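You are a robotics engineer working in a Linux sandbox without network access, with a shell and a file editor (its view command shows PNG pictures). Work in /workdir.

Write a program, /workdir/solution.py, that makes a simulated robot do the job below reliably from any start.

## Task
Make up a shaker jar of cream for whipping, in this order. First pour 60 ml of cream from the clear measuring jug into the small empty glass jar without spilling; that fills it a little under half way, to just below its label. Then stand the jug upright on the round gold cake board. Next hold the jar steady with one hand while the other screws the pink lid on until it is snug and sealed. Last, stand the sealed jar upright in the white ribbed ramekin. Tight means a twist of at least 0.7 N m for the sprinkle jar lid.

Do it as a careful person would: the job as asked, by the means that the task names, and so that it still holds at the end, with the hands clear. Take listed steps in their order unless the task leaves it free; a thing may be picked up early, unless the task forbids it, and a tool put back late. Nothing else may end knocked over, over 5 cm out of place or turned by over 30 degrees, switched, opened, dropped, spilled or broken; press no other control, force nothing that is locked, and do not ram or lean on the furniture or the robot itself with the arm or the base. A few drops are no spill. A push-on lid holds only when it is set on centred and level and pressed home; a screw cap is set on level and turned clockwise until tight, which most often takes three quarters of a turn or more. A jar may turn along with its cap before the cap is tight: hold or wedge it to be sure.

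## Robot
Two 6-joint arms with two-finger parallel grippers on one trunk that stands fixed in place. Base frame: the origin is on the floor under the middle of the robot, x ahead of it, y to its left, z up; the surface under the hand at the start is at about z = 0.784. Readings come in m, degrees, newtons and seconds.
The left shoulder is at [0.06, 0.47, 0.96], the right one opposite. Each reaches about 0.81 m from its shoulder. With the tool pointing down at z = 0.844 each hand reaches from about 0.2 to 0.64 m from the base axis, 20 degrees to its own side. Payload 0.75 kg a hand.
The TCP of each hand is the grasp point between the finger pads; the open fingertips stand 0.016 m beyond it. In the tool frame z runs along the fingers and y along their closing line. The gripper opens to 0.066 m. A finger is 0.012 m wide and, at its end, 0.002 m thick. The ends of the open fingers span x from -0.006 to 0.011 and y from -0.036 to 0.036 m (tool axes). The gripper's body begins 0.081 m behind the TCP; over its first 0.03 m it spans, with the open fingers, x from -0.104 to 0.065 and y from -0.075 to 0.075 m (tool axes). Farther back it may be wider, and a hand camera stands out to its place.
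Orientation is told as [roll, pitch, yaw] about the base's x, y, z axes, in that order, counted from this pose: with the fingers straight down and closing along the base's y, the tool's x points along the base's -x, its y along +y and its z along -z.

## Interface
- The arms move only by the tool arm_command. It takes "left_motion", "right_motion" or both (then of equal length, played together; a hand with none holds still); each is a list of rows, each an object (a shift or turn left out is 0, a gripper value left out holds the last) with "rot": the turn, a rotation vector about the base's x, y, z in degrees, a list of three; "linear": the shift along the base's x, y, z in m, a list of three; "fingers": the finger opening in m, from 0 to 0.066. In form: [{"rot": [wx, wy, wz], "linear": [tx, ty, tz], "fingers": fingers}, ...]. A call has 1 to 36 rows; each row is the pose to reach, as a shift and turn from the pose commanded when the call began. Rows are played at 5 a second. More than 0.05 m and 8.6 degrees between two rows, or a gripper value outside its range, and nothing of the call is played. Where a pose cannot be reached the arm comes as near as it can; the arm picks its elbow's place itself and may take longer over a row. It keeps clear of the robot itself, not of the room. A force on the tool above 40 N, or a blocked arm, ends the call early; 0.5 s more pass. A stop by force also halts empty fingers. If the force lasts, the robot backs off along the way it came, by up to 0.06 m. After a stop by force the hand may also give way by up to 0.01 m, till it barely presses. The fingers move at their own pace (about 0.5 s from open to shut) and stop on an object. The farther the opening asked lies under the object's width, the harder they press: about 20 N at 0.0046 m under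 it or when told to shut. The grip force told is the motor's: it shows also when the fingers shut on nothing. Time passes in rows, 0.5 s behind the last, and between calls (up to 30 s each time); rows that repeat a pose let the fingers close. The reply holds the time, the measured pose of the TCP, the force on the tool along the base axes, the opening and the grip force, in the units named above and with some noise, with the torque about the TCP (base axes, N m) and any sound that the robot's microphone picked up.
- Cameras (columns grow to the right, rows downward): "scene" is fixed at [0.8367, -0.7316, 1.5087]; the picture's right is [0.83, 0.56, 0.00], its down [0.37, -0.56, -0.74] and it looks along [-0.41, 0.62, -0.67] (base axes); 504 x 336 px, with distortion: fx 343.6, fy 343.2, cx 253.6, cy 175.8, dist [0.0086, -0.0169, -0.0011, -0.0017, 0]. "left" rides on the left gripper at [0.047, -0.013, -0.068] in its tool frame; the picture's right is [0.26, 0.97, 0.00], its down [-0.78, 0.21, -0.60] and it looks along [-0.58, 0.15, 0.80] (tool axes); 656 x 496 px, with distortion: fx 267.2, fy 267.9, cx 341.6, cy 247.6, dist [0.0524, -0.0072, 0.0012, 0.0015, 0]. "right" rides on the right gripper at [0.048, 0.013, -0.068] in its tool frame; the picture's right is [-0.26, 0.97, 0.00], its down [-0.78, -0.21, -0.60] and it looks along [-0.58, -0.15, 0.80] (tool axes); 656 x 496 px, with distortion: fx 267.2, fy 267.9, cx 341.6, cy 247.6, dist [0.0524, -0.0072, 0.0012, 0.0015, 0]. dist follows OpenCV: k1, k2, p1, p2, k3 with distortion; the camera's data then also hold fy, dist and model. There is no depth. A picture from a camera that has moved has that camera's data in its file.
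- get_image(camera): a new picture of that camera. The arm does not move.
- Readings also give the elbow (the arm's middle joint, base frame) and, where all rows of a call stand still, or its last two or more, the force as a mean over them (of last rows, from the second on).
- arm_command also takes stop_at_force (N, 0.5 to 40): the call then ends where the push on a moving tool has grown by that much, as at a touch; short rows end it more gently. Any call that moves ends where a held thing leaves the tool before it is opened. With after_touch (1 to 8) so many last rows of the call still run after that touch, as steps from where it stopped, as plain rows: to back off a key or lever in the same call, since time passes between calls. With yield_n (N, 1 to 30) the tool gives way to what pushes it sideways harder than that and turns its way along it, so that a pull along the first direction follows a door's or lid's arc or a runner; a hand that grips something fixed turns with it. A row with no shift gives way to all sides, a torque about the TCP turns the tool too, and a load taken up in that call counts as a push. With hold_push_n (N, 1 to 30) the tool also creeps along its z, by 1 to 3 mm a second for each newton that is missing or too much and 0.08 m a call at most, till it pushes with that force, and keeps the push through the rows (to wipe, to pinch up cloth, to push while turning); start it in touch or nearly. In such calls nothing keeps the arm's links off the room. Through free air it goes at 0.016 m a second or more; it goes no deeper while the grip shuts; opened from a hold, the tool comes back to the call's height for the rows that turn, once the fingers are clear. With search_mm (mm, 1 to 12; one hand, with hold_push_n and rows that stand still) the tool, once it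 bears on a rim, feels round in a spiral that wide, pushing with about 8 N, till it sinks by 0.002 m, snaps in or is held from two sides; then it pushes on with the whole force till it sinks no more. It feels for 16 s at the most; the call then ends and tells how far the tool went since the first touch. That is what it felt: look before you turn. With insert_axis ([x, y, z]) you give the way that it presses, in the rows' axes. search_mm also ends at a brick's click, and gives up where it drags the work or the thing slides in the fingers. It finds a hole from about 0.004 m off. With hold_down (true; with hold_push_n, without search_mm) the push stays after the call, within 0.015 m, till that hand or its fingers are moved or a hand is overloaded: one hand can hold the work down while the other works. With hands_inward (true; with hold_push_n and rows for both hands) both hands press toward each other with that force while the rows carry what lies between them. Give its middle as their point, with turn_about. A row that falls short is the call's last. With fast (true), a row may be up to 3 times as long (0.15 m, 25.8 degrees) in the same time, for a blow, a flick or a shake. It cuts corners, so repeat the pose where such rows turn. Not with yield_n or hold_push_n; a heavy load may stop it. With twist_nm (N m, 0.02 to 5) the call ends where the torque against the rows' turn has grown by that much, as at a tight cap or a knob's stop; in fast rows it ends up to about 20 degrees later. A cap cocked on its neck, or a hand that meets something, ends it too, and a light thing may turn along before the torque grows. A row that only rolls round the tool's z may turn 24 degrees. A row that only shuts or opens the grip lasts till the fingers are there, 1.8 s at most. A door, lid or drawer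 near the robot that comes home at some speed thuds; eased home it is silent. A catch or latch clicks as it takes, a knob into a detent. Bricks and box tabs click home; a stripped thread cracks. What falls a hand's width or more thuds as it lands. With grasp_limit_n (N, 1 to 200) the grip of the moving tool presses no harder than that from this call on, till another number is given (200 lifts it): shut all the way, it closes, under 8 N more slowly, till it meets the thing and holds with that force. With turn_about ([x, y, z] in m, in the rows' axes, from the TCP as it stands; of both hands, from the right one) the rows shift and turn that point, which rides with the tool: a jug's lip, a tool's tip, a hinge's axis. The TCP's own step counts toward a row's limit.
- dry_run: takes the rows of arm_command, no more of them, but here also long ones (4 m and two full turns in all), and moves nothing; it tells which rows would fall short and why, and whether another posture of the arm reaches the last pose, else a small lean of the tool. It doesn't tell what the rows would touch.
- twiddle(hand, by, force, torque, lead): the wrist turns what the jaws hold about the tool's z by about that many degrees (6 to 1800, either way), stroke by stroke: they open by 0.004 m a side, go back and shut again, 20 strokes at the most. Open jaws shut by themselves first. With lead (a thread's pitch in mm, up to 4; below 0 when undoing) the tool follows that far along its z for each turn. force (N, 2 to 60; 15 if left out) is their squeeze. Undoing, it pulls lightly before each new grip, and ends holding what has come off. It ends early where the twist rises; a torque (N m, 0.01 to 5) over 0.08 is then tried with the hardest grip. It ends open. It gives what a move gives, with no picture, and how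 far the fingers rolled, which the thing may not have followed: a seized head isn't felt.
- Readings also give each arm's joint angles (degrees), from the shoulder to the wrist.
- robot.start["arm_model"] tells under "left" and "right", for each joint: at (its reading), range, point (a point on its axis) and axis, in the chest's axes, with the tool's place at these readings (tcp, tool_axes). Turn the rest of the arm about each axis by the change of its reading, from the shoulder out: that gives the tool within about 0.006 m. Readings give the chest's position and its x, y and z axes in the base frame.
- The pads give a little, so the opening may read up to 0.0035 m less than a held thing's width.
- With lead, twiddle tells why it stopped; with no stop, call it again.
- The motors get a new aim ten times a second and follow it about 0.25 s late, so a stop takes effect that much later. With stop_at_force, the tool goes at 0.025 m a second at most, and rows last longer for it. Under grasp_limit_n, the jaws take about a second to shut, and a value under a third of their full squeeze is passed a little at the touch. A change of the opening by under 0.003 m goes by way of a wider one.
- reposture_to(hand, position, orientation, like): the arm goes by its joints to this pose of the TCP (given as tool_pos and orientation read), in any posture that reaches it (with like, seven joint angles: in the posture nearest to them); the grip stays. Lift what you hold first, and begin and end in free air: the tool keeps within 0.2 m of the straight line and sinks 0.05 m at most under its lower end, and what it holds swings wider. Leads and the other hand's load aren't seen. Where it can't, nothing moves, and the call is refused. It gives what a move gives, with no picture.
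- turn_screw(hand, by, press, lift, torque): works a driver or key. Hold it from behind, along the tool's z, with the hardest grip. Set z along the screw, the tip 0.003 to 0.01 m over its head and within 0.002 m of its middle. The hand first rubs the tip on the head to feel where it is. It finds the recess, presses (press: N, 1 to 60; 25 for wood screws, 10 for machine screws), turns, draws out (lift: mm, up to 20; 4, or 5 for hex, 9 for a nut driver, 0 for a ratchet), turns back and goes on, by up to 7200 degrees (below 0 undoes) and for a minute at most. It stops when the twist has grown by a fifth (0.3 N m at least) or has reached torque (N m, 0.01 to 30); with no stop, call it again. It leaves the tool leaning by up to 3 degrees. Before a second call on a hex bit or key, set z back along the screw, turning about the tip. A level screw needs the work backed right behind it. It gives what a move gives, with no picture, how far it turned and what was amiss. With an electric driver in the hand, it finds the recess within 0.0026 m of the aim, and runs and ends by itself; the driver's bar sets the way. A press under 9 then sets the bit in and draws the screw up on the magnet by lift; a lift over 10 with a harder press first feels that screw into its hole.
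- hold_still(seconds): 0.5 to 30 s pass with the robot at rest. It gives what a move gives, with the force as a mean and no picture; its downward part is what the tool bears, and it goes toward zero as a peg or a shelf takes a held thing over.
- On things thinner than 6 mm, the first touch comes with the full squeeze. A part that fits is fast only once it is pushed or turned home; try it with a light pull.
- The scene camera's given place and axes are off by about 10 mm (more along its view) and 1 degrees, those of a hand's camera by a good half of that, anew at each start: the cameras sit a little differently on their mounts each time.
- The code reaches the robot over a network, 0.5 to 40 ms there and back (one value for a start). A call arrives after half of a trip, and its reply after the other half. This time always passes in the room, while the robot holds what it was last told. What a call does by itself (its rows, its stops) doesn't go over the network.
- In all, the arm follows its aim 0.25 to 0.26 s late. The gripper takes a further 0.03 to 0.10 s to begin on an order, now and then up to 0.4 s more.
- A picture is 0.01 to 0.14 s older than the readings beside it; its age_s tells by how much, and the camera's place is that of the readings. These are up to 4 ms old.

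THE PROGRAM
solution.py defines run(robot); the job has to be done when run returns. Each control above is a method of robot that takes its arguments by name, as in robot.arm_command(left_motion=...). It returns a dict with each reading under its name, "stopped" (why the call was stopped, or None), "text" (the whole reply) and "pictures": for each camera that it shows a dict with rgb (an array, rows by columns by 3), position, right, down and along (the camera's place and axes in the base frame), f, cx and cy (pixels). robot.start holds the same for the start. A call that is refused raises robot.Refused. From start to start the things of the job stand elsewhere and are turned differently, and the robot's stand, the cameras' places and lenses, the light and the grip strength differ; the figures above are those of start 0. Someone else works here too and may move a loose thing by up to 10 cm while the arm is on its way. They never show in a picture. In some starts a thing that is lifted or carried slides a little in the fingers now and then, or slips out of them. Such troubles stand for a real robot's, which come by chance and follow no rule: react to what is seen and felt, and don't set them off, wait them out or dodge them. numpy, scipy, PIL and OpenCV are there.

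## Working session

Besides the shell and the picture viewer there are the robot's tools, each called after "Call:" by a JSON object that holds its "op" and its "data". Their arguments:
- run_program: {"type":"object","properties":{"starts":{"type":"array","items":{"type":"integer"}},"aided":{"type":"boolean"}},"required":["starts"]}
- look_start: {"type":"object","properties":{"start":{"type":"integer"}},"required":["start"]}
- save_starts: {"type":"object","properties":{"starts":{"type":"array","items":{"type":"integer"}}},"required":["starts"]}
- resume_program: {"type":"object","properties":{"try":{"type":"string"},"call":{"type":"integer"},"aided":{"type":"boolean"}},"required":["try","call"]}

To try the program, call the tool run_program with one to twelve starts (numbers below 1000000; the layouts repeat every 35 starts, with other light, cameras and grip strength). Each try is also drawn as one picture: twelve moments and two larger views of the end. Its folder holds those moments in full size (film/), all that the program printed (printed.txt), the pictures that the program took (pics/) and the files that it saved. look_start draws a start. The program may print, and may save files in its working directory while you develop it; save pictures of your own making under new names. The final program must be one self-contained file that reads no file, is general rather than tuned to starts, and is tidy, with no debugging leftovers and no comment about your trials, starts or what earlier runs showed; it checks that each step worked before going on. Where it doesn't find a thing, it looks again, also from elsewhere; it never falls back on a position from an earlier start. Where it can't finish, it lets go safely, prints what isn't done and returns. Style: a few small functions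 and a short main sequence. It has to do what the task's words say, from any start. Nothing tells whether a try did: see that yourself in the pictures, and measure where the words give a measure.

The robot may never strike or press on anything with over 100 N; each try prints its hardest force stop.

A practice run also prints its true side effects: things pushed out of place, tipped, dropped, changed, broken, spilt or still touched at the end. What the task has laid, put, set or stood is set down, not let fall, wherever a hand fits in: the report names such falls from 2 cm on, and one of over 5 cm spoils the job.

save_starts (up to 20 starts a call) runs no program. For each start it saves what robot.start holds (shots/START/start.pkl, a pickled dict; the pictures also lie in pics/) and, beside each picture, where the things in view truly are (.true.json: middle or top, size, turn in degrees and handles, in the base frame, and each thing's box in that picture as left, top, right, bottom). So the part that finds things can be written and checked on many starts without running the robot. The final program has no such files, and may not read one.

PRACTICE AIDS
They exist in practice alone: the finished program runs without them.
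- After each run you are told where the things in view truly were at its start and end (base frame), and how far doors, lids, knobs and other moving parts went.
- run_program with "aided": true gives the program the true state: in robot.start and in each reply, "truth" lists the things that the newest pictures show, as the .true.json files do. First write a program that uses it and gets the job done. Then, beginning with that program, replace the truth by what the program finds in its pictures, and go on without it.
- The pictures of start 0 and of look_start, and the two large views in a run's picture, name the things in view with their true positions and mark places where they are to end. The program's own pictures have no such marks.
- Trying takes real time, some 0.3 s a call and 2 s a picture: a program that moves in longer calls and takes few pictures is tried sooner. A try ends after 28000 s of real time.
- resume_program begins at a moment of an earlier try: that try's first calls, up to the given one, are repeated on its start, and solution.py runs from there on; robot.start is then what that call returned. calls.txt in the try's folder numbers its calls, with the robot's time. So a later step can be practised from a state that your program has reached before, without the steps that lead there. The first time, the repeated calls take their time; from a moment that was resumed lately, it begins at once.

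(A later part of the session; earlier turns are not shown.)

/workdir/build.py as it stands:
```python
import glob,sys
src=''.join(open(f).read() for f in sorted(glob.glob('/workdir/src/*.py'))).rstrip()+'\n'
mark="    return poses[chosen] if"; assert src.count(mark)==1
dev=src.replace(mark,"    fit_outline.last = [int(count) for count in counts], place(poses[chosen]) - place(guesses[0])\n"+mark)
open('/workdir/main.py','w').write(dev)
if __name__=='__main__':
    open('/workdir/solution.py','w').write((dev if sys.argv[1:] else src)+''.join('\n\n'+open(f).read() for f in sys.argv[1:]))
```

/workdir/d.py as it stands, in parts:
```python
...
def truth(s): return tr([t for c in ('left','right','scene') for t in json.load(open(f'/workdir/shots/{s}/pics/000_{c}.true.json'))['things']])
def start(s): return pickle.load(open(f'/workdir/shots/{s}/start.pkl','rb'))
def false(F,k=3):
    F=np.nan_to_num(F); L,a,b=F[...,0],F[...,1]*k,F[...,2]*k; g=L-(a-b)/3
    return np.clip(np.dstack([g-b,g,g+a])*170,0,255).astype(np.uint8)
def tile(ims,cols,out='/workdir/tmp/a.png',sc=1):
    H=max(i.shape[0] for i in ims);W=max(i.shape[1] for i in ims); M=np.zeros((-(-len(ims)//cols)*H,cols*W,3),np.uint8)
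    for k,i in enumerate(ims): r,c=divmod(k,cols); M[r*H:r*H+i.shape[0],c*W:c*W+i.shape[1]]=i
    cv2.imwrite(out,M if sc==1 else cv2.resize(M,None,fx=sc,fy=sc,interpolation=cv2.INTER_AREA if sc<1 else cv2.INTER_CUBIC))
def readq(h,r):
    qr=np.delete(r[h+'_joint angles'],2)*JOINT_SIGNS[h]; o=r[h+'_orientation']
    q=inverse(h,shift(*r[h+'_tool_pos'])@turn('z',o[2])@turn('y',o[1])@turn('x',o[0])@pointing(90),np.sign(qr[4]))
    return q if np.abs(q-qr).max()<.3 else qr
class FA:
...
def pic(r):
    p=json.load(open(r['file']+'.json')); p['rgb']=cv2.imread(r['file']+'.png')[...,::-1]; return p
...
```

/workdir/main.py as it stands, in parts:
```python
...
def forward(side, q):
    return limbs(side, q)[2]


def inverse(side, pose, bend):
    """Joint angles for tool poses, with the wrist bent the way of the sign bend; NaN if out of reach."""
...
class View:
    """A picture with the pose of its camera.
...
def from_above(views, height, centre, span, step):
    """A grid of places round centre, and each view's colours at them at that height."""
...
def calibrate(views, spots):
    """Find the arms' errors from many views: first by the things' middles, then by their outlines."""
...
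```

Call:
{"op": "run_program", "data": {"starts": [228,230,231,233,234,236,237,239,241,242,244,245]}}

```text
start 228: the program ran to its end; ended at 647 s after 479 calls; force stops 0; side effects: none; picture: runs/044_start228/film.png
truly, at the start (base frame, m): measuring jug middle [0.373, -0.188, 0.856], turned 180.0 degrees; sprinkle jar middle [0.397, -0.031, 0.83], turned -34.0 degrees; cake board middle [0.645, -0.133, 0.785], turned -82.0 degrees; ramekin middle [0.635, 0.102, 0.807], turned -123.0 degrees; bundled apron middle [0.368, 0.302, 0.844], turned -82.0 degrees; sprinkle jar lid middle [0.4, 0.097, 0.791], turned -90.0 degrees; bundled apron middle [0.37, 0.315, 0.806], turned -90.0 degrees
truly, at the end (base frame, m): measuring jug middle [0.63, -0.128, 0.859], turned 165.0 degrees; sprinkle jar middle [0.632, 0.105, 0.838], turned 33.0 degrees; cake board middle [0.645, -0.133, 0.785], turned -82.0 degrees; ramekin middle [0.635, 0.102, 0.807], turned -122.0 degrees; bundled apron middle [0.368, 0.302, 0.844], turned -82.0 degrees; bundled apron middle [0.37, 0.315, 0.806], turned -90.0 degrees
Done: about 58 ml of cream, sealed with 0.90 N m.

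start 230: the program ran to its end; ended at 758 s after 559 calls; force stops 0; side effects: none; picture: runs/044_start230/film.png
truly, at the start (base frame, m): measuring jug middle [0.335, -0.21, 0.856], turned 92.0 degrees; sprinkle jar middle [0.299, -0.026, 0.83], turned 35.0 degrees; cake board middle [0.545, -0.238, 0.785], turned -85.0 degrees; ramekin middle [0.54, -0.037, 0.807], turned 178.0 degrees; sprinkle jar lid middle [0.34, 0.05, 0.791], turned -90.0 degrees; bundled apron middle [0.418, 0.352, 0.844], turned -82.0 degrees; bundled apron middle [0.42, 0.365, 0.806], turned -90.0 degrees; candle cup middle [0.62, -0.05, 0.806], turned -90.0 degrees
truly, at the end (base frame, m): measuring jug middle [0.551, -0.25, 0.859], turned -60.0 degrees; sprinkle jar middle [0.539, -0.038, 0.838], turned 19.0 degrees; cake board middle [0.545, -0.238, 0.785], turned -85.0 degrees; ramekin middle [0.54, -0.037, 0.807], turned 178.0 degrees; bundled apron middle [0.418, 0.352, 0.844], turned -82.0 degrees; bundled apron middle [0.42, 0.365, 0.806], turned -90.0 degrees
Done: about 58 ml of cream, sealed with 0.92 N m.

start 231: the program ran to its end; ended at 712 s after 535 calls; force stops 0; side effects: none; picture: runs/044_start231/film.png
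truly, at the start (base frame, m): measuring jug middle [0.413, -0.315, 0.856], turned -67.0 degrees; sprinkle jar middle [0.517, -0.084, 0.83], turned -151.0 degrees; cake board middle [0.668, -0.322, 0.785], turned -67.0 degrees; ramekin middle [0.56, 0.046, 0.807], turned -24.0 degrees; sprinkle jar lid middle [0.4, 0.015, 0.791], turned -90.0 degrees; bundled apron middle [0.368, 0.402, 0.844], turned -82.0 degrees
truly, at the end (base frame, m): measuring jug middle [0.669, -0.337, 0.859], turned -76.0 degrees; sprinkle jar middle [0.558, 0.048, 0.838], turned -76.0 degrees; cake board middle [0.668, -0.322, 0.785], turned -67.0 degrees; ramekin middle [0.56, 0.046, 0.807], turned -24.0 degrees; bundled apron middle [0.368, 0.402, 0.844], turned -82.0 degrees; bundled apron middle [0.37, 0.415, 0.806], turned -90.0 degrees
Done: about 60 ml of cream, sealed with 0.95 N m.

start 233: the program ran to its end; ended at 727 s after 546 calls; force stops 0; side effects: none; picture: runs/044_start233/film.png
truly, at the start (base frame, m): measuring jug middle [0.354, -0.095, 0.856], turned 108.0 degrees; sprinkle jar middle [0.558, 0.058, 0.83], turned 94.0 degrees; cake board middle [0.665, -0.108, 0.785], turned 0.0 degrees; ramekin middle [0.611, 0.194, 0.807], turned 1.0 degrees; sprinkle jar lid middle [0.45, 0.119, 0.791], turned -90.0 degrees; bundled apron middle [0.418, 0.452, 0.844], turned -82.0 degrees
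truly, at the end (base frame, m): measuring jug middle [0.666, -0.122, 0.859], turned -75.0 degrees; sprinkle jar middle [0.609, 0.195, 0.838], turned 104.0 degrees; cake board middle [0.665, -0.108, 0.785], turned 0.0 degrees; ramekin middle [0.611, 0.194, 0.807], turned 1.0 degrees; bundled apron middle [0.418, 0.452, 0.844], turned -82.0 degrees; bundled apron middle [0.42, 0.465, 0.806], turned -90.0 degrees
Done: about 60 ml of cream, sealed with 0.88 N m.

start 234: the program ran to its end; ended at 853 s after 633 calls; force stops 0; side effects: none; picture: runs/044_start234/film.png
truly, at the start (base frame, m): measuring jug middle [0.421, -0.248, 0.856], turned 10.0 degrees; sprinkle jar middle [0.612, 0.057, 0.83], turned -158.0 degrees; cake board middle [0.713, -0.28, 0.785], turned 54.0 degrees; ramekin middle [0.616, -0.05, 0.807], turned -102.0 degrees; sprinkle jar lid middle [0.539, 0.1, 0.791], turned -90.0 degrees; bundled apron middle [0.368, 0.402, 0.844], turned -82.0 degrees; bundled apron middle [0.37, 0.415, 0.806], turned -90.0 degrees
truly, at the end (base frame, m): measuring jug middle [0.711, -0.293, 0.859], turned -89.0 degrees; sprinkle jar middle [0.615, -0.05, 0.838], turned 171.0 degrees; cake board middle [0.713, -0.28, 0.785], turned 54.0 degrees; ramekin middle [0.616, -0.05, 0.807], turned -102.0 degrees; bundled apron middle [0.368, 0.402, 0.844], turned -82.0 degrees; bundled apron middle [0.37, 0.415, 0.806], turned -90.0 degrees
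Done: about 57 ml of cream, sealed with 0.90 N m.

start 236: the program ran to its end; ended at 640 s after 481 calls; force stops 0; side effects: none; picture: runs/044_start236/film.png
truly, at the start (base frame, m): measuring jug middle [0.278, -0.198, 0.856], turned 84.0 degrees; sprinkle jar middle [0.366, 0.02, 0.83], turned -97.0 degrees; cake board middle [0.471, -0.153, 0.785], turned 72.0 degrees; ramekin middle [0.53, 0.107, 0.807], turned 27.0 degrees; sprinkle jar lid middle [0.331, 0.1, 0.791], turned -90.0 degrees; bundled apron middle [0.368, 0.402, 0.844], turned -82.0 degrees; bundled apron middle [0.37, 0.415, 0.806], turned -90.0 degrees; candle cup middle [0.611, 0.0, 0.806], turned -90.0 degrees
truly, at the end (base frame, m): measuring jug middle [0.482, -0.157, 0.859], turned -29.0 degrees; sprinkle jar middle [0.528, 0.11, 0.838], turned -74.0 degrees; cake board middle [0.471, -0.153, 0.785], turned 72.0 degrees; ramekin middle [0.53, 0.107, 0.807], turned 27.0 degrees; bundled apron middle [0.368, 0.402, 0.844], turned -82.0 degrees; bundled apron middle [0.37, 0.415, 0.806], turned -90.0 degrees
Done: about 59 ml of cream, sealed with 0.88 N m.

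start 237: the program ran to its end; ended at 563 s after 436 calls; force stops 0; side effects: none; picture: runs/044_start237/film.png
truly, at the start (base frame, m): measuring jug middle [0.4, -0.224, 0.856], turned -24.0 degrees; sprinkle jar middle [0.322, 0.076, 0.83], turned 125.0 degrees; cake board middle [0.695, -0.175, 0.785], turned -143.0 degrees; ramekin middle [0.604, 0.156, 0.807], turned -170.0 degrees; sprinkle jar lid middle [0.438, 0.1, 0.791], turned -90.0 degrees; bundled apron middle [0.368, 0.402, 0.844], turned -82.0 degrees; bundled apron middle [0.37, 0.415, 0.806], turned -90.0 degrees
truly, at the end (base frame, m): measuring jug middle [0.701, -0.189, 0.859], turned -92.0 degrees; sprinkle jar middle [0.604, 0.154, 0.838], turned 168.0 degrees; cake board middle [0.695, -0.175, 0.785], turned -143.0 degrees; ramekin middle [0.604, 0.156, 0.807], turned -169.0 degrees; bundled apron middle [0.368, 0.402, 0.844], turned -82.0 degrees; bundled apron middle [0.37, 0.415, 0.806], turned -90.0 degrees
Done: about 59 ml of cream, sealed with 1.02 N m.

start 239: the program ran to its end; ended at 653 s after 516 calls; force stops 0; side effects: none; picture: runs/044_start239/film.png
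truly, at the start (base frame, m): measuring jug middle [0.495, -0.235, 0.856], turned -67.0 degrees; sprinkle jar middle [0.443, 0.11, 0.83], turned -117.0 degrees; cake board middle [0.716, -0.262, 0.785], turned -12.0 degrees; ramekin middle [0.599, -0.017, 0.807], turned -68.0 degrees; bundled apron middle [0.368, 0.402, 0.844], turned -82.0 degrees; sprinkle jar lid middle [0.534, 0.1, 0.791], turned -90.0 degrees; bundled apron middle [0.37, 0.415, 0.806], turned -90.0 degrees
truly, at the end (base frame, m): measuring jug middle [0.712, -0.273, 0.859], turned -106.0 degrees; sprinkle jar middle [0.598, -0.019, 0.838], turned -154.0 degrees; cake board middle [0.716, -0.262, 0.785], turned -12.0 degrees; ramekin middle [0.599, -0.017, 0.807], turned -68.0 degrees; bundled apron middle [0.368, 0.402, 0.844], turned -82.0 degrees; bundled apron middle [0.37, 0.415, 0.806], turned -90.0 degrees
Done: about 60 ml of cream, sealed with 0.95 N m.

start 241: the program ran to its end; ended at 1003 s after 739 calls; force stops 0; side effects: bead jar tipped; picture: runs/044_start241/film.png
truly, at the start (base frame, m): measuring jug middle [0.289, -0.267, 0.856], turned -68.0 degrees; sprinkle jar middle [0.269, -0.061, 0.83], turned -145.0 degrees; cake board middle [0.524, -0.226, 0.785], turned 168.0 degrees; ramekin middle [0.485, 0.025, 0.807], turned -17.0 degrees; sprinkle jar lid middle [0.314, 0.05, 0.791], turned -90.0 degrees; bundled apron middle [0.368, 0.352, 0.844], turned -82.0 degrees; candle cup middle [0.594, -0.05, 0.806], turned -90.0 degrees; bundled apron middle [0.37, 0.365, 0.806], turned -90.0 degrees
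truly, at the end (base frame, m): measuring jug middle [0.528, -0.239, 0.859], turned -47.0 degrees; sprinkle jar middle [0.36, -0.086, 0.81], turned -127.0 degrees; cake board middle [0.524, -0.226, 0.785], turned 168.0 degrees; ramekin middle [0.485, 0.025, 0.807], turned -17.0 degrees; bundled apron middle [0.368, 0.352, 0.844], turned -82.0 degrees; bundled apron middle [0.37, 0.365, 0.806], turned -90.0 degrees
Looking again: stopped in row 10 (left hand): the held thing left the tool; the commanded pose is now the measured one.
Looking again: the shaker is not to be seen.
Looking again: the shaker is not to be seen.
Looking again: the shaker is not to be seen.
Looking again: the shaker is not to be seen.
Looking again: the shaker is not to be seen.
Looking again: the shaker is not to be seen.
Looking again: the shaker is not to be seen.
Looking again: the shaker is not to be seen.
Looking again: the shaker is not to be seen.
Looking again: the shaker is not to be seen.
Not done: stand the jar in the ramekin

start 242: the program ran to its end; ended at 829 s after 615 calls; force stops 0; side effects: none; picture: runs/044_start242/film.png
truly, at the start (base frame, m): measuring jug middle [0.341, -0.347, 0.856], turned 114.0 degrees; sprinkle jar middle [0.374, -0.068, 0.83], turned -89.0 degrees; cake board middle [0.615, -0.348, 0.785], turned 179.0 degrees; ramekin middle [0.54, -0.103, 0.807], turned 23.0 degrees; sprinkle jar lid middle [0.4, -0.001, 0.791], turned -90.0 degrees; bundled apron middle [0.368, 0.402, 0.844], turned -82.0 degrees
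truly, at the end (base frame, m): measuring jug middle [0.62, -0.354, 0.859], turned -78.0 degrees; sprinkle jar middle [0.536, -0.105, 0.838], turned -134.0 degrees; cake board middle [0.615, -0.348, 0.785], turned 179.0 degrees; ramekin middle [0.54, -0.103, 0.807], turned 24.0 degrees; bundled apron middle [0.368, 0.402, 0.844], turned -82.0 degrees; bundled apron middle [0.37, 0.415, 0.806], turned -90.0 degrees
Done: about 60 ml of cream, sealed with 0.95 N m.

start 244: the program ran to its end; ended at 607 s after 481 calls; force stops 0; side effects: none; picture: runs/044_start244/film.png
truly, at the start (base frame, m): measuring jug middle [0.365, -0.117, 0.856], turned 169.0 degrees; sprinkle jar middle [0.394, 0.028, 0.83], turned -94.0 degrees; cake board middle [0.625, -0.228, 0.785], turned 171.0 degrees; ramekin middle [0.562, 0.16, 0.807], turned 10.0 degrees; sprinkle jar lid middle [0.4, 0.139, 0.791], turned -90.0 degrees; bundled apron middle [0.368, 0.402, 0.844], turned -82.0 degrees; bundled apron middle [0.37, 0.415, 0.806], turned -90.0 degrees
truly, at the end (base frame, m): measuring jug middle [0.61, -0.224, 0.859], turned 164.0 degrees; sprinkle jar middle [0.559, 0.162, 0.838], turned -97.0 degrees; cake board middle [0.625, -0.228, 0.785], turned 171.0 degrees; ramekin middle [0.562, 0.16, 0.807], turned 10.0 degrees; bundled apron middle [0.368, 0.402, 0.844], turned -82.0 degrees; bundled apron middle [0.37, 0.415, 0.806], turned -90.0 degrees
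Done: about 59 ml of cream, sealed with 0.83 N m.

start 245: the program ran to its end; ended at 755 s after 566 calls; force stops 0; side effects: none; picture: runs/044_start245/film.png
truly, at the start (base frame, m): measuring jug middle [0.352, -0.231, 0.856], turned 57.0 degrees; sprinkle jar middle [0.542, -0.04, 0.83], turned 31.0 degrees; cake board middle [0.677, -0.231, 0.785], turned -110.0 degrees; ramekin middle [0.612, 0.192, 0.807], turned 134.0 degrees; sprinkle jar lid middle [0.462, 0.15, 0.791], turned -90.0 degrees; bundled apron middle [0.368, 0.452, 0.844], turned -82.0 degrees
truly, at the end (base frame, m): measuring jug middle [0.68, -0.246, 0.859], turned -76.0 degrees; sprinkle jar middle [0.609, 0.195, 0.838], turned 96.0 degrees; cake board middle [0.677, -0.231, 0.785], turned -110.0 degrees; ramekin middle [0.612, 0.192, 0.807], turned 134.0 degrees; bundled apron middle [0.368, 0.452, 0.844], turned -82.0 degrees; bundled apron middle [0.37, 0.465, 0.806], turned -90.0 degrees
Looking again: the jar is not where it was.
Done: about 59 ml of cream, sealed with 0.92 N m.
```

View /workdir/runs/044_start241/film.png

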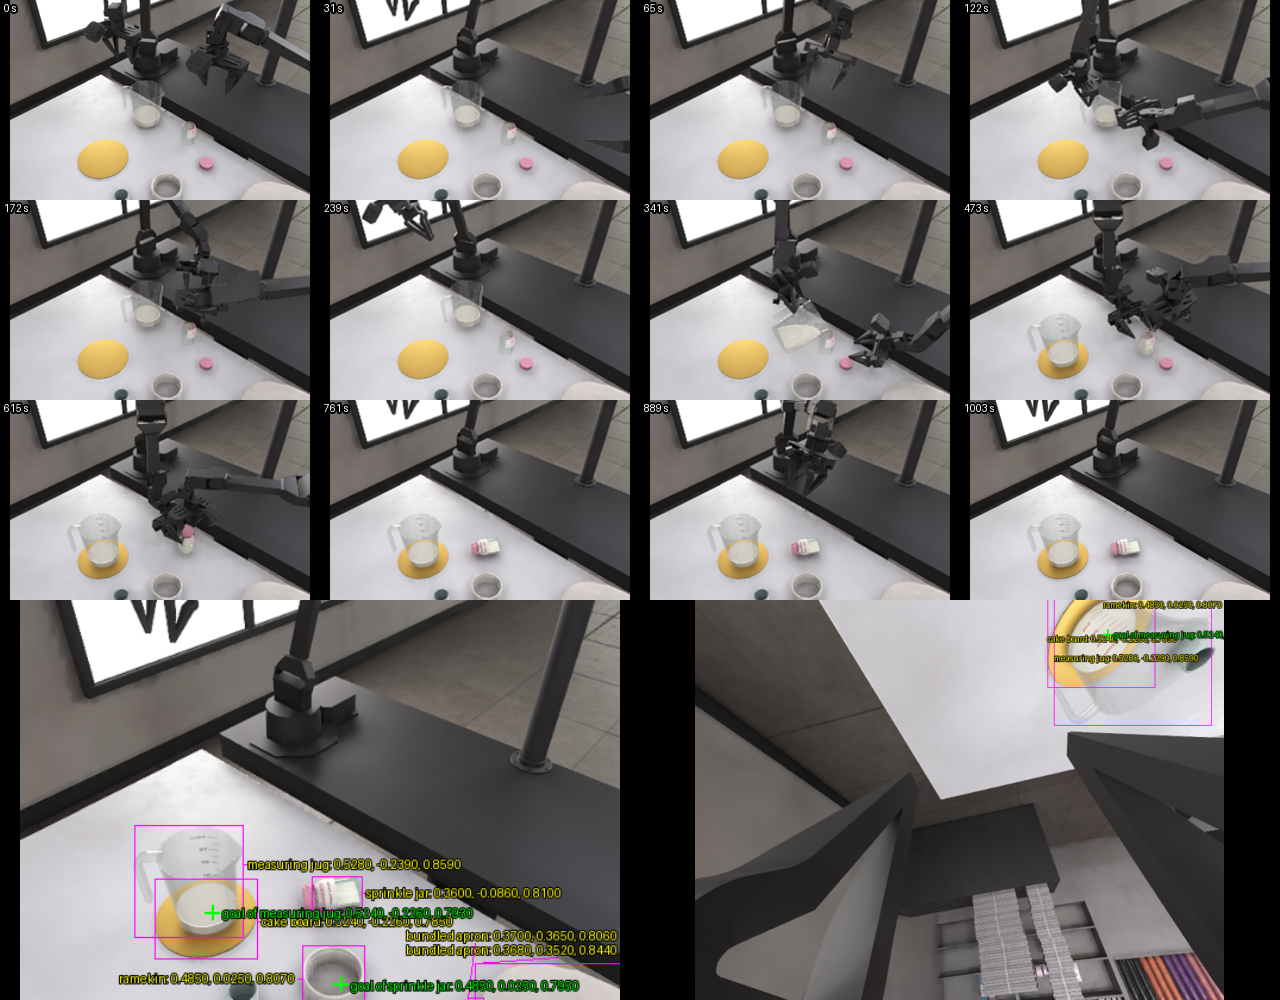

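```bash
cd /workdir; grep -n -v -E "(get_image|reposture_to|hold_still|arm_command)$" runs/044_start241/calls.txt | head; sed -n 455,520p runs/044_start241/calls.txt | awk '{printf "%s@%s:%s ", $1,$2,substr($4,1,3)}'; echo; ls runs/044_start241/pics/*.png | sed 's/.*\///;s/.png//' | sort -n | awk -F_ '$1>440 && $1<540' | tr '\n' ' '; grep -h "left the tool\|slipped" runs/*/o.txt runs/*/printed.txt | cut -c1-250; grep -l "left the tool\|slipped" runs/*/o.txt runs/*/printed.txt
```

```text
455@604.4:arm 456@605.6:arm 457@606.5:arm 458@608.6:arm 459@610.2:arm 460@611.2:arm 461@611.9:arm 462@612.6:arm 463@613.3:arm 464@614.0:arm 465@615.2:arm 466@617.5:arm 467@619.6:arm 468@622.3:rep 469@623.2:arm 470@625.7:arm 471@629.1:arm 472@633.0:rep 473@635.5:rep 474@636.5:hol 475@636.6:get 476@639.8:rep 477@640.8:hol 478@640.8:get 479@643.0:rep 480@644.0:hol 481@644.0:get 482@645.9:rep 483@648.4:rep 484@649.4:hol 485@649.4:get 486@651.8:rep 487@652.8:hol 488@652.8:get 489@657.5:rep 490@658.5:hol 491@658.6:get 492@661.2:rep 493@662.7:arm 494@665.2:rep 495@667.5:arm 496@669.5:rep 497@671.2:arm 498@671.3:get 499@672.6:arm 500@672.7:get 501@674.0:arm 502@674.1:get 503@675.5:arm 504@675.5:get 505@677.0:arm 506@677.0:get 507@678.4:arm 508@678.4:get 509@680.2:arm 510@681.5:arm 511@682.8:arm 512@684.1:arm 513@684.1:get 514@686.5:arm 515@688.2:arm 516@690.3:arm 517@691.6:arm 518@692.7:hol 519@692.7:get 520@693.7:hol 
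481_left 504_left 526_left 529_left 532_left 537_right    !! stopped in row 5 (right hand): the held thing left the tool; the commanded pose is now the measured one ['stops so far: 3, the hardest at 51 N', 'stopped in row 5 (right hand): the held thing left the tool; the commanded pose is now the measure
199 278.6 l twist rows 10 p [424.2  56.1 104.5] q6 -74 gap 0.0 14N tz -0.01  jar(402,42,48 y107 t6) stopped in row 6 (left hand): the held thing left the tool; the commanded pose is now the measured one stopped in row 6 (left hand): the held thing le
TROUBLE stopped in row 6 (left hand): the held thing left the tool; the commanded pose is now the measured one @ twist
<run_path>.Trouble: stopped in row 6 (left hand): the held thing left the tool; the commanded pose is now the measured one
<run_path>.Trouble: stopped in row 6 (left hand): the held thing left the tool; the commanded pose is now the measured one
Looking again: stopped in row 6 (left hand): the held thing left the tool; the commanded pose is now the measured one.
Looking again: stopped in row 10 (left hand): the held thing left the tool; the commanded pose is now the measured one.
runs/010_start16/o.txt
runs/029_start0/o.txt
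runs/029_start0/printed.txt
runs/036_start127/printed.txt
runs/044_start241/printed.txt
```

```bash
cd /workdir && ls runs/044_start241/pics/*.png | sed 's/.*\///;s/.png//' | sort -n | tail -85 | tr '\n' ' '; echo; sed -n 519,536p runs/044_start241/calls.txt | awk '{printf "%s@%s:%s ", $1,$2,substr($4,1,3)}'; echo; python - <<'E'
from d import *
k='runs/044_start241'
F=sorted(glob.glob(k+'/pics/*.png'),key=lambda f:int(f.split('/')[-1].split('_')[0]))
G=[int(l.split()[0]) for l in open(k+'/calls.txt') if 'get_image' in l]
M=dict(zip(G,F[-len(G):])); print(len(F),len(G))
S=[n for n in G if n>=519][:9]; print(S)
tile([cv2.imread(M[n]) for n in S],3,sc=.8)
E
cat sim.py
```

```text
422_left 424_left 426_left 428_left 430_left 436_left 439_left 481_left 504_left 526_left 529_left 532_left 537_right 540_right 543_right 550_right 552_right 554_right 556_right 558_right 560_right 566_right 572_right 574_left 580_right 591_left 594_left 597_left 601_right 604_right 607_right 611_left 614_left 617_left 622_right 625_right 628_right 632_left 635_left 638_left 642_right 645_right 649_right 653_left 656_left 659_left 663_right 667_right 670_right 674_left 677_left 682_left 686_right 689_right 692_right 696_left 699_left 702_left 706_right 709_right 713_right 717_left 720_left 723_left 727_right 730_right 733_right 737_left 740_left 743_left 748_right 751_right 754_right 758_left 761_left 764_left 768_right 771_right 774_right 778_left 781_left 785_left 789_right 792_right 795_right 
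519@692.7:get 520@693.7:hol 521@693.8:get 522@696.3:arm 523@697.6:rep 524@700.4:rep 525@702.2:rep 526@704.4:arm 527@704.4:get 528@706.9:arm 529@708.2:arm 530@710.8:arm 531@712.5:arm 532@714.3:rep 533@716.5:arm 534@718.3:rep 535@721.0:rep 536@722.1:hol 
203 200
[519, 521, 527, 537, 540, 543, 547, 550, 553]
"""Kinematic stand-in with stubbed perception: tests planning and recovery logic only."""
import sys,os,io,contextlib,time,json
os.environ['OMP_NUM_THREADS']=os.environ['OPENBLAS_NUM_THREADS']='1'
import numpy as np
from d import truth
def one(s,seed,slip=0):
    G={'__name__':'sol'}; os.makedirs(f'/workdir/tmp/sim{s}',exist_ok=True); os.chdir(f'/workdir/tmp/sim{s}')
    exec(compile(open('/workdir/main.py').read(),'solution.py','exec'),G); g=type('g',(),{k:staticmethod(v) if callable(v) else v for k,v in G.items() if not k.startswith('__')})
    rng=np.random.default_rng([s,seed]); t=truth(s%35)
    ap=[x for cam in('left','right','scene') for x in json.load(open(f'/workdir/shots/{s%35}/pics/000_{cam}.true.json'))['things'] if 'apron' in x['name']]
    if 'cup' not in t: t['cup']=(t['board']+t['ramekin'])/2+(.08,.03)
    T={n:g.on_table(t[n],t['yaw'] if n=='jug' else 0) for n in('board','ramekin','jug','jar','lid')}
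    clutter=np.array([(*t['cup'],.027,.06)]+[(*a['centre'][:2],.155,.09) for a in ap[:1]])
    rad={'board':.085,'ramekin':.045,'jug':.085,'jar':.026,'shaker':.026,'lid':.022}
    S=dict(level=.003,turn=0,victim=rng.choice(['jug','jar','jar','lid','ramekin','board']) if seed else None,notes=[],clock=0,slip=slip)
    class R:
        class Refused(Exception): pass
        def __init__(s): s.q={h:g.PARKED.copy() for h in('left','right')}; s.cmd={h:s.q[h]+g.SAG for h in s.q}; s.gap={h:.066 for h in s.q}; s.held={}; s.start=s.rep()
        def rep(s,stopped=None):
            r={'stopped':stopped,'text':'','clock':S['clock']}; S['clock']+=1
            for h,q in s.q.items():
                p=g.forward(h,q); r[h+'_tool_pos']=g.place(p); r[h+'_orientation']=g.Rotation.from_matrix((p@g.pointing(90))[:3,:3]).as_euler('xyz',degrees=True)
                r[h+'_joint angles']=np.insert(q*g.JOINT_SIGNS[h],2,0); r[h+'_finger_gap']=s.gap[h]; r[h+'_grip_force']=0; r[h+'_wrist_torque']=[0,0,float(S['turn']>240)]
            return r
        def go(s,h,cmd,free=False):
            s.cmd[h]=cmd; s.q[h]=cmd-g.SAG if free else np.clip(s.q[h],cmd-g.SAG-g.FRICTION,cmd-g.SAG+g.FRICTION); p=g.forward(h,s.q[h]); loads=[n for n,_ in s.held.values()]
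            if h in s.held and s.held[h][0] in T and loads.count(s.held[h][0])==1: T[s.held[h][0]]=p@s.held[h][1]
            if 'lid' in loads and 'jar' in T and g.length(g.place(T['lid'])-g.place(T['jar'])-.082*g.UP)<.007:
                T['shaker']=T.pop('jar'); del T['lid']; s.held={k:('shaker',np.linalg.inv(g.forward(k,s.q[k]))@T['shaker']) for k in s.held}
            v=S['victim']
            if v in T and v not in loads and g.length(g.place(p)-g.place(T[v])-.05*g.UP)<.16:
                balls=np.concatenate([G['all_balls'](a) for a in G['_S']['cell'].arms])
                for k in range(100):
                    a=rng.uniform(0,6.3); x=g.place(T[v])[:2]+rng.uniform(.03,.1)*np.array([np.cos(a),np.sin(a)])
                    if x[0]>.2+rad[v] and all(g.length(x-g.place(T[m])[:2])>rad[v]+rad[m]+.015 for m in T if m!=v) and (g.length(clutter[:,:2]-x)>clutter[:,2]+rad[v]).all() and g.clearance(balls,np.array([[*x,rad[v],g.KINDS[v].top]]),())>0:
                        T[v]=g.on_table(x,g.bearing(T[v][:2,0])+rng.uniform(-15,15)); S['notes'].append(f'<{v}>'); break
                S['victim']=None
            if h in s.held and S['slip'] and T[s.held[h][0]][2,3]>g.TABLE+.012 and T[s.held[h][0]][2,2]>.99 and rng.random()<.01:
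                n=s.held.pop(h)[0]; s.gap[h]=0; s.drop(n); S['slip']-=1; S['notes'].append(f'<slip {n}>'); return 'the held thing left the tool'
        def drop(s,n): T[n]=g.on_table(g.place(T[n]),g.bearing(T[n][:2,0]),G['_S']['cell'].floor(n,g.place(T[n])[:2]))
        def reposture_to(s,hand,position,orientation,like): s.go(hand,np.delete(like,2)*g.JOINT_SIGNS[hand]+getattr(G['_S']['cell'],hand).sag,True); return s.rep()
        def hold_still(s,seconds): return s.rep()
        def get_image(s,camera): return {**s.rep(),'pictures':{camera:None}}
        def arm_command(s,left_motion=None,right_motion=None,twist_nm=None,**k):
            for h,rows in(('left',left_motion),('right',right_motion)):
                b=prev=g.forward(h,s.cmd[h])
                for row in rows or []:
                    p=g.nudge(row['rot'],g.place(b)+row['linear']); p[:3,:3]=p[:3,:3]@b[:3,:3]; rv=g.rotation_between(prev,p)
                    if g.length(g.place(p)-g.place(prev))>.05 or g.length(rv)>8.6 and not(g.length(rv)<24 and g.length(np.cross(rv,p[:3,2]))<.1): S['notes'].append('<ROW TOO LONG>')
                    prev=p; c=g.inverse(h,p,np.sign(s.cmd[h][4])); q6=s.q[h][5]
                    if np.isnan(c).any(): return s.rep('out of reach')
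                    if why:=s.go(h,c): s.cmd[h]=s.q[h]+g.SAG; return s.rep(why)
                    if twist_nm:
                        S['turn']+=s.q[h][5]-q6
                        if S['turn']>240+37*twist_nm: s.cmd[h]=s.q[h]+g.SAG; return s.rep('the torque grew')
                    if 'fingers' in row:
                        if row['fingers']>0:
                            s.gap[h]=row['fingers']
                            if h in s.held:
                                n=s.held.pop(h)[0]
                                if T[n][2,3]>g.TABLE+.02: S['notes'].append(f'<DROPPED {n}>')
                                s.drop(n)
                        elif h not in s.held:
                            s.gap[h]=0; p=g.forward(h,s.q[h])
                            for n,pt,w in(('jug',(.09,0,.11),.005),('jar',(0,0,.05),.05),('lid',(0,0,.015),.042),('shaker',(0,0,.1),.042),('shaker',(0,0,.05),.05)):
                                if n in T and g.length(g.place(T[n]@g.shift(*pt))-g.place(p))<.024: s.held[h]=n,np.linalg.inv(p)@T[n]; s.gap[h]=w; break
            tilt=np.degrees(np.arccos(min(1,T['jug'][2,2]))); new=.003+(tilt-64)*.007
            if new>S['level']:
                S['level']=new
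                if g.length((g.place(T['jug']@g.shift(*g.LIP))-g.place(T['jar']))[:2])>.012 and '<SPILL>' not in S['notes']: S['notes'].append('<SPILL>')
            return s.rep()
    class V:
        def __init__(s,p,arm=None): s.q=arm.q if arm else None; s.pose=arm.pose@g.shift(*g.LENS_AT) if arm else np.eye(4); s.colour=np.zeros((9,9,3),np.float32)
        def project(s,p): return p[...,:2]
    def search(views,name,near=(.48,-.03),span=.42): return g.place(T[name])[:2] if name in T and (np.abs(g.place(T[name])[:2]-near)<span).all() and T[name][2,3]<g.TABLE+.02 else None
    def fit_outline(views,name,pose,*a,**k):
        G['fit_outline'].last=0,np.zeros(3); pose=np.reshape(pose,(-1,4,4))[0]
        if name in T and g.length(d:=g.place(T[name])-g.place(pose))<.012: return g.shift(*d)@pose
    G.update(View=V,search=search,fit_outline=fit_outline,calibrate=lambda *a:{'a':0},scale_match=lambda v,p:0,handle_match=lambda v,p:p[:,:2,0]@T['jug'][:2,0],cream_level=lambda *a,**k:S['level'],
        table_map=lambda *a:(np.array([(x,y) for x in np.arange(.27,.8,.03) for y in np.arange(-.4,.4,.03)]),clutter))
    exec(compile(open('/workdir/dbg.py').read().replace("pickle.dump(","(lambda *a:0)("),'solution.py','exec'),G)
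    out=io.StringIO(); t0=time.time()
    with contextlib.redirect_stdout(out): G['run'](R())
    o=out.getvalue().replace('Looking again: ','').replace('\n',' '); ok='Done: about' in o
    moves=[l.split()[1] for l in open('o.txt') if 'PLAN' in l][::2]
    return ok and not any(n[1].isupper() for n in S['notes']),f"{s} {S['clock']} {time.time()-t0:.0f}s {','.join(moves)} {' '.join(S['notes'])} {o.split('Done: about')[0][:330]}"+('' if ok else str({n:g.place(p)[:2].round(2).tolist() for n,p in T.items()}))
if __name__=='__main__':
    from multiprocessing import Pool
    seed=int(sys.argv[1]); ss=eval(sys.argv[2]); res=Pool(2).starmap(one,[(s,seed,int(os.environ.get('SLIP',0))) for s in ss],1)
    for ok,l in res:
        if not ok or len(sys.argv)>3: print('ok ' if ok else 'BAD',l)
    print(sum(r[0] for r in res),'of',len(res))
```

View /workdir/tmp/a.png

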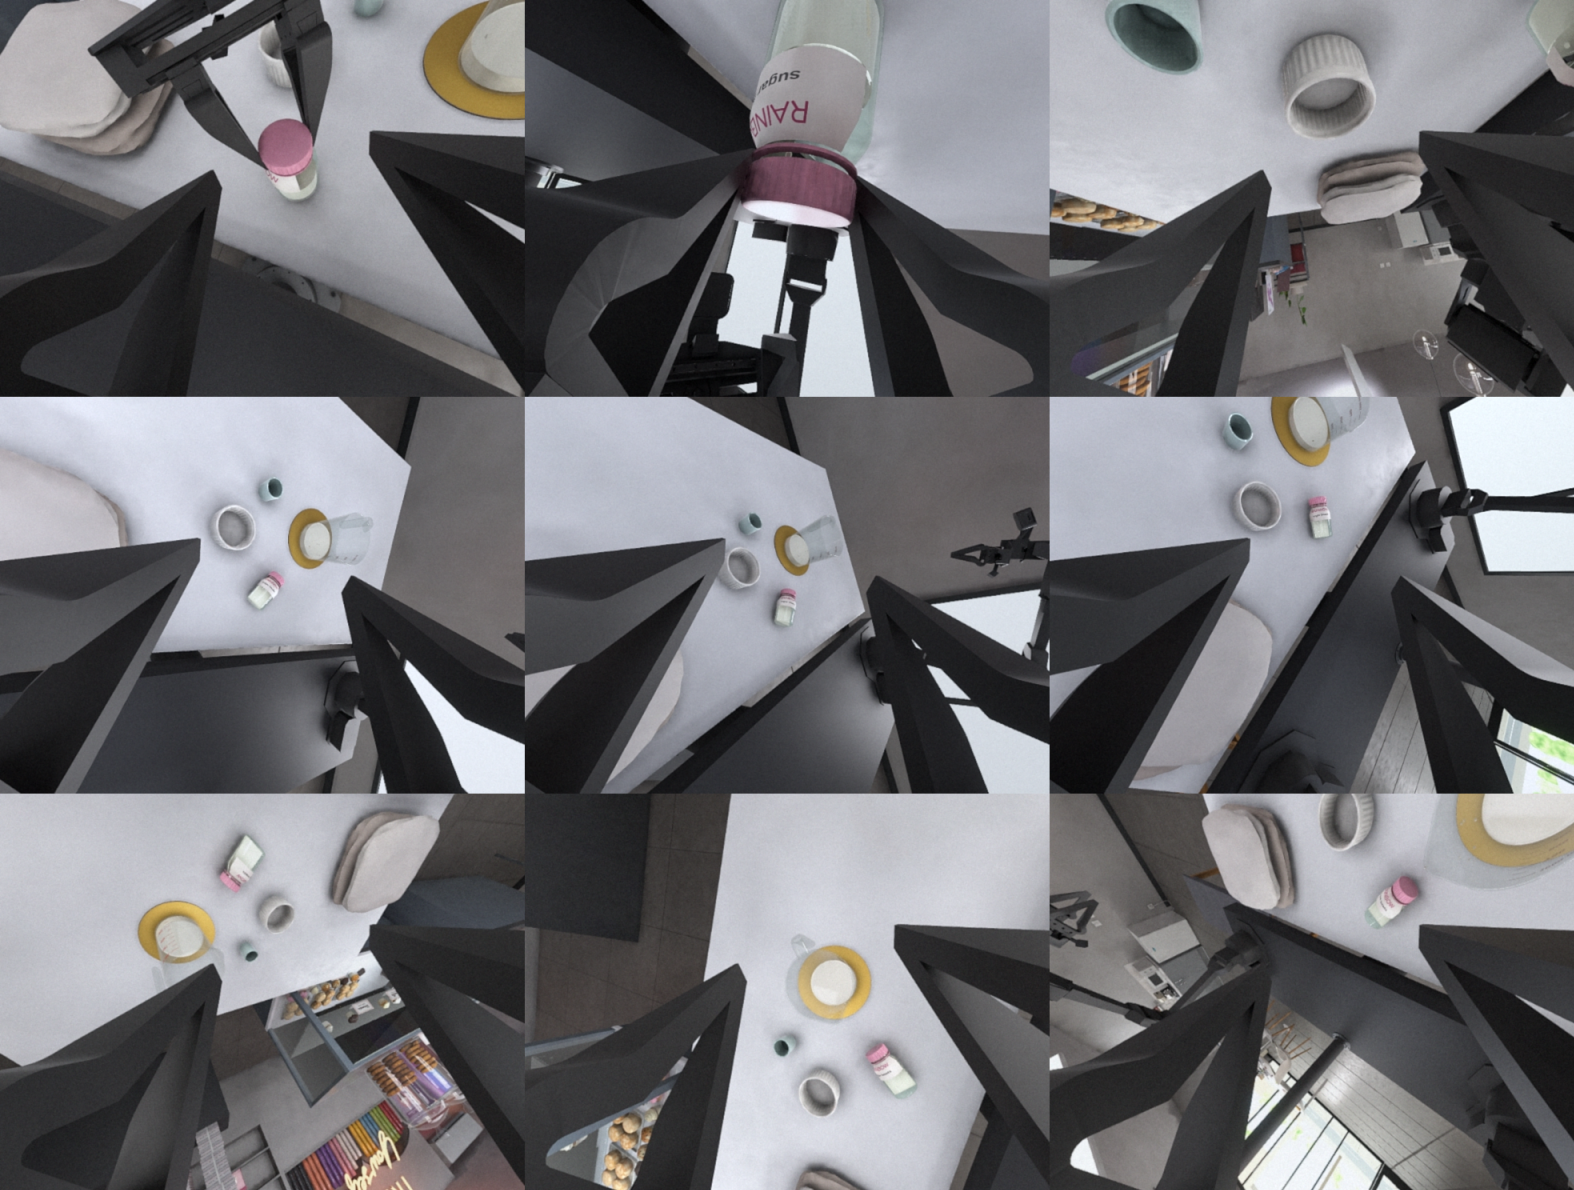

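Call:
{"op": "save_starts", "data": {"starts": [241]}}

```text
shots/241: start.pkl, pics/000_scene.true.json, pics/000_right.true.json, pics/000_left.true.json
```

```bash
cd /workdir && cat > t64.py <<'E'
from d import *
k='runs/044_start241'; st=start(241)
F=sorted(glob.glob(k+'/pics/*.png'),key=lambda f:int(f.split('/')[-1].split('_')[0]))
G=[int(l.split()[0]) for l in open(k+'/calls.txt') if 'get_image' in l]
M=dict(zip(G,F[-len(G):])); A={h:FA(h) for h in('left','right')}; mount={}
for h in A:
    A[h].q=readq(h,st); mount[h]=np.linalg.inv(forward(h,A[h].q))@View(st['pictures'][h],A[h]).told
def mk(n):
    h=M[n][:-4].split('_')[-1]; p=pic(dict(file=M[n][:-4])); A[h].q=inverse(h,View(p).told@np.linalg.inv(mount[h]),1); return View(p,A[h])
V=[mk(n) for n in G[1:23]]; t=truth(241); spots={n:t[n] for n in('board','lid','jug')}
print(calibrate(V,spots),spots,t)
S=[n for n in G if n>=537]; sets=[[mk(n) for n in S[i:i+6]] for i in range(0,len(S),6)]
up=[mk(n) for n in G if 470<n<495]
for v in sum(sets,up): v.arm=None
pickle.dump((sets,up),open('tmp/fallen.pkl','wb'))
ims=[]
for vs in sets:
    g,L=from_above(vs,.026,(.36,-.086),.09,.0006); ims.append(false(np.nanmean(L,0)))
tile(ims,5)
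E
python t64.py
```

```text
{'board': np.float64(0.2586157904999554), 'jar': np.float64(0.30009469785675463), 'jug': np.float64(0.29631942020061425), 'lid': np.float64(0.29009187744253856)} {'board': array([ 0.521, -0.227]), 'lid': array([0.311, 0.049]), 'jug': array([ 0.281, -0.254]), 'jar': array([ 0.265, -0.062])} {'yaw': -68.0, 'jug': array([ 0.283, -0.253]), 'jar': array([ 0.269, -0.061]), 'board': array([ 0.524, -0.226]), 'ramekin': array([0.485, 0.025]), 'lid': array([0.314, 0.05 ]), 'cup': array([ 0.594, -0.05 ])}
```

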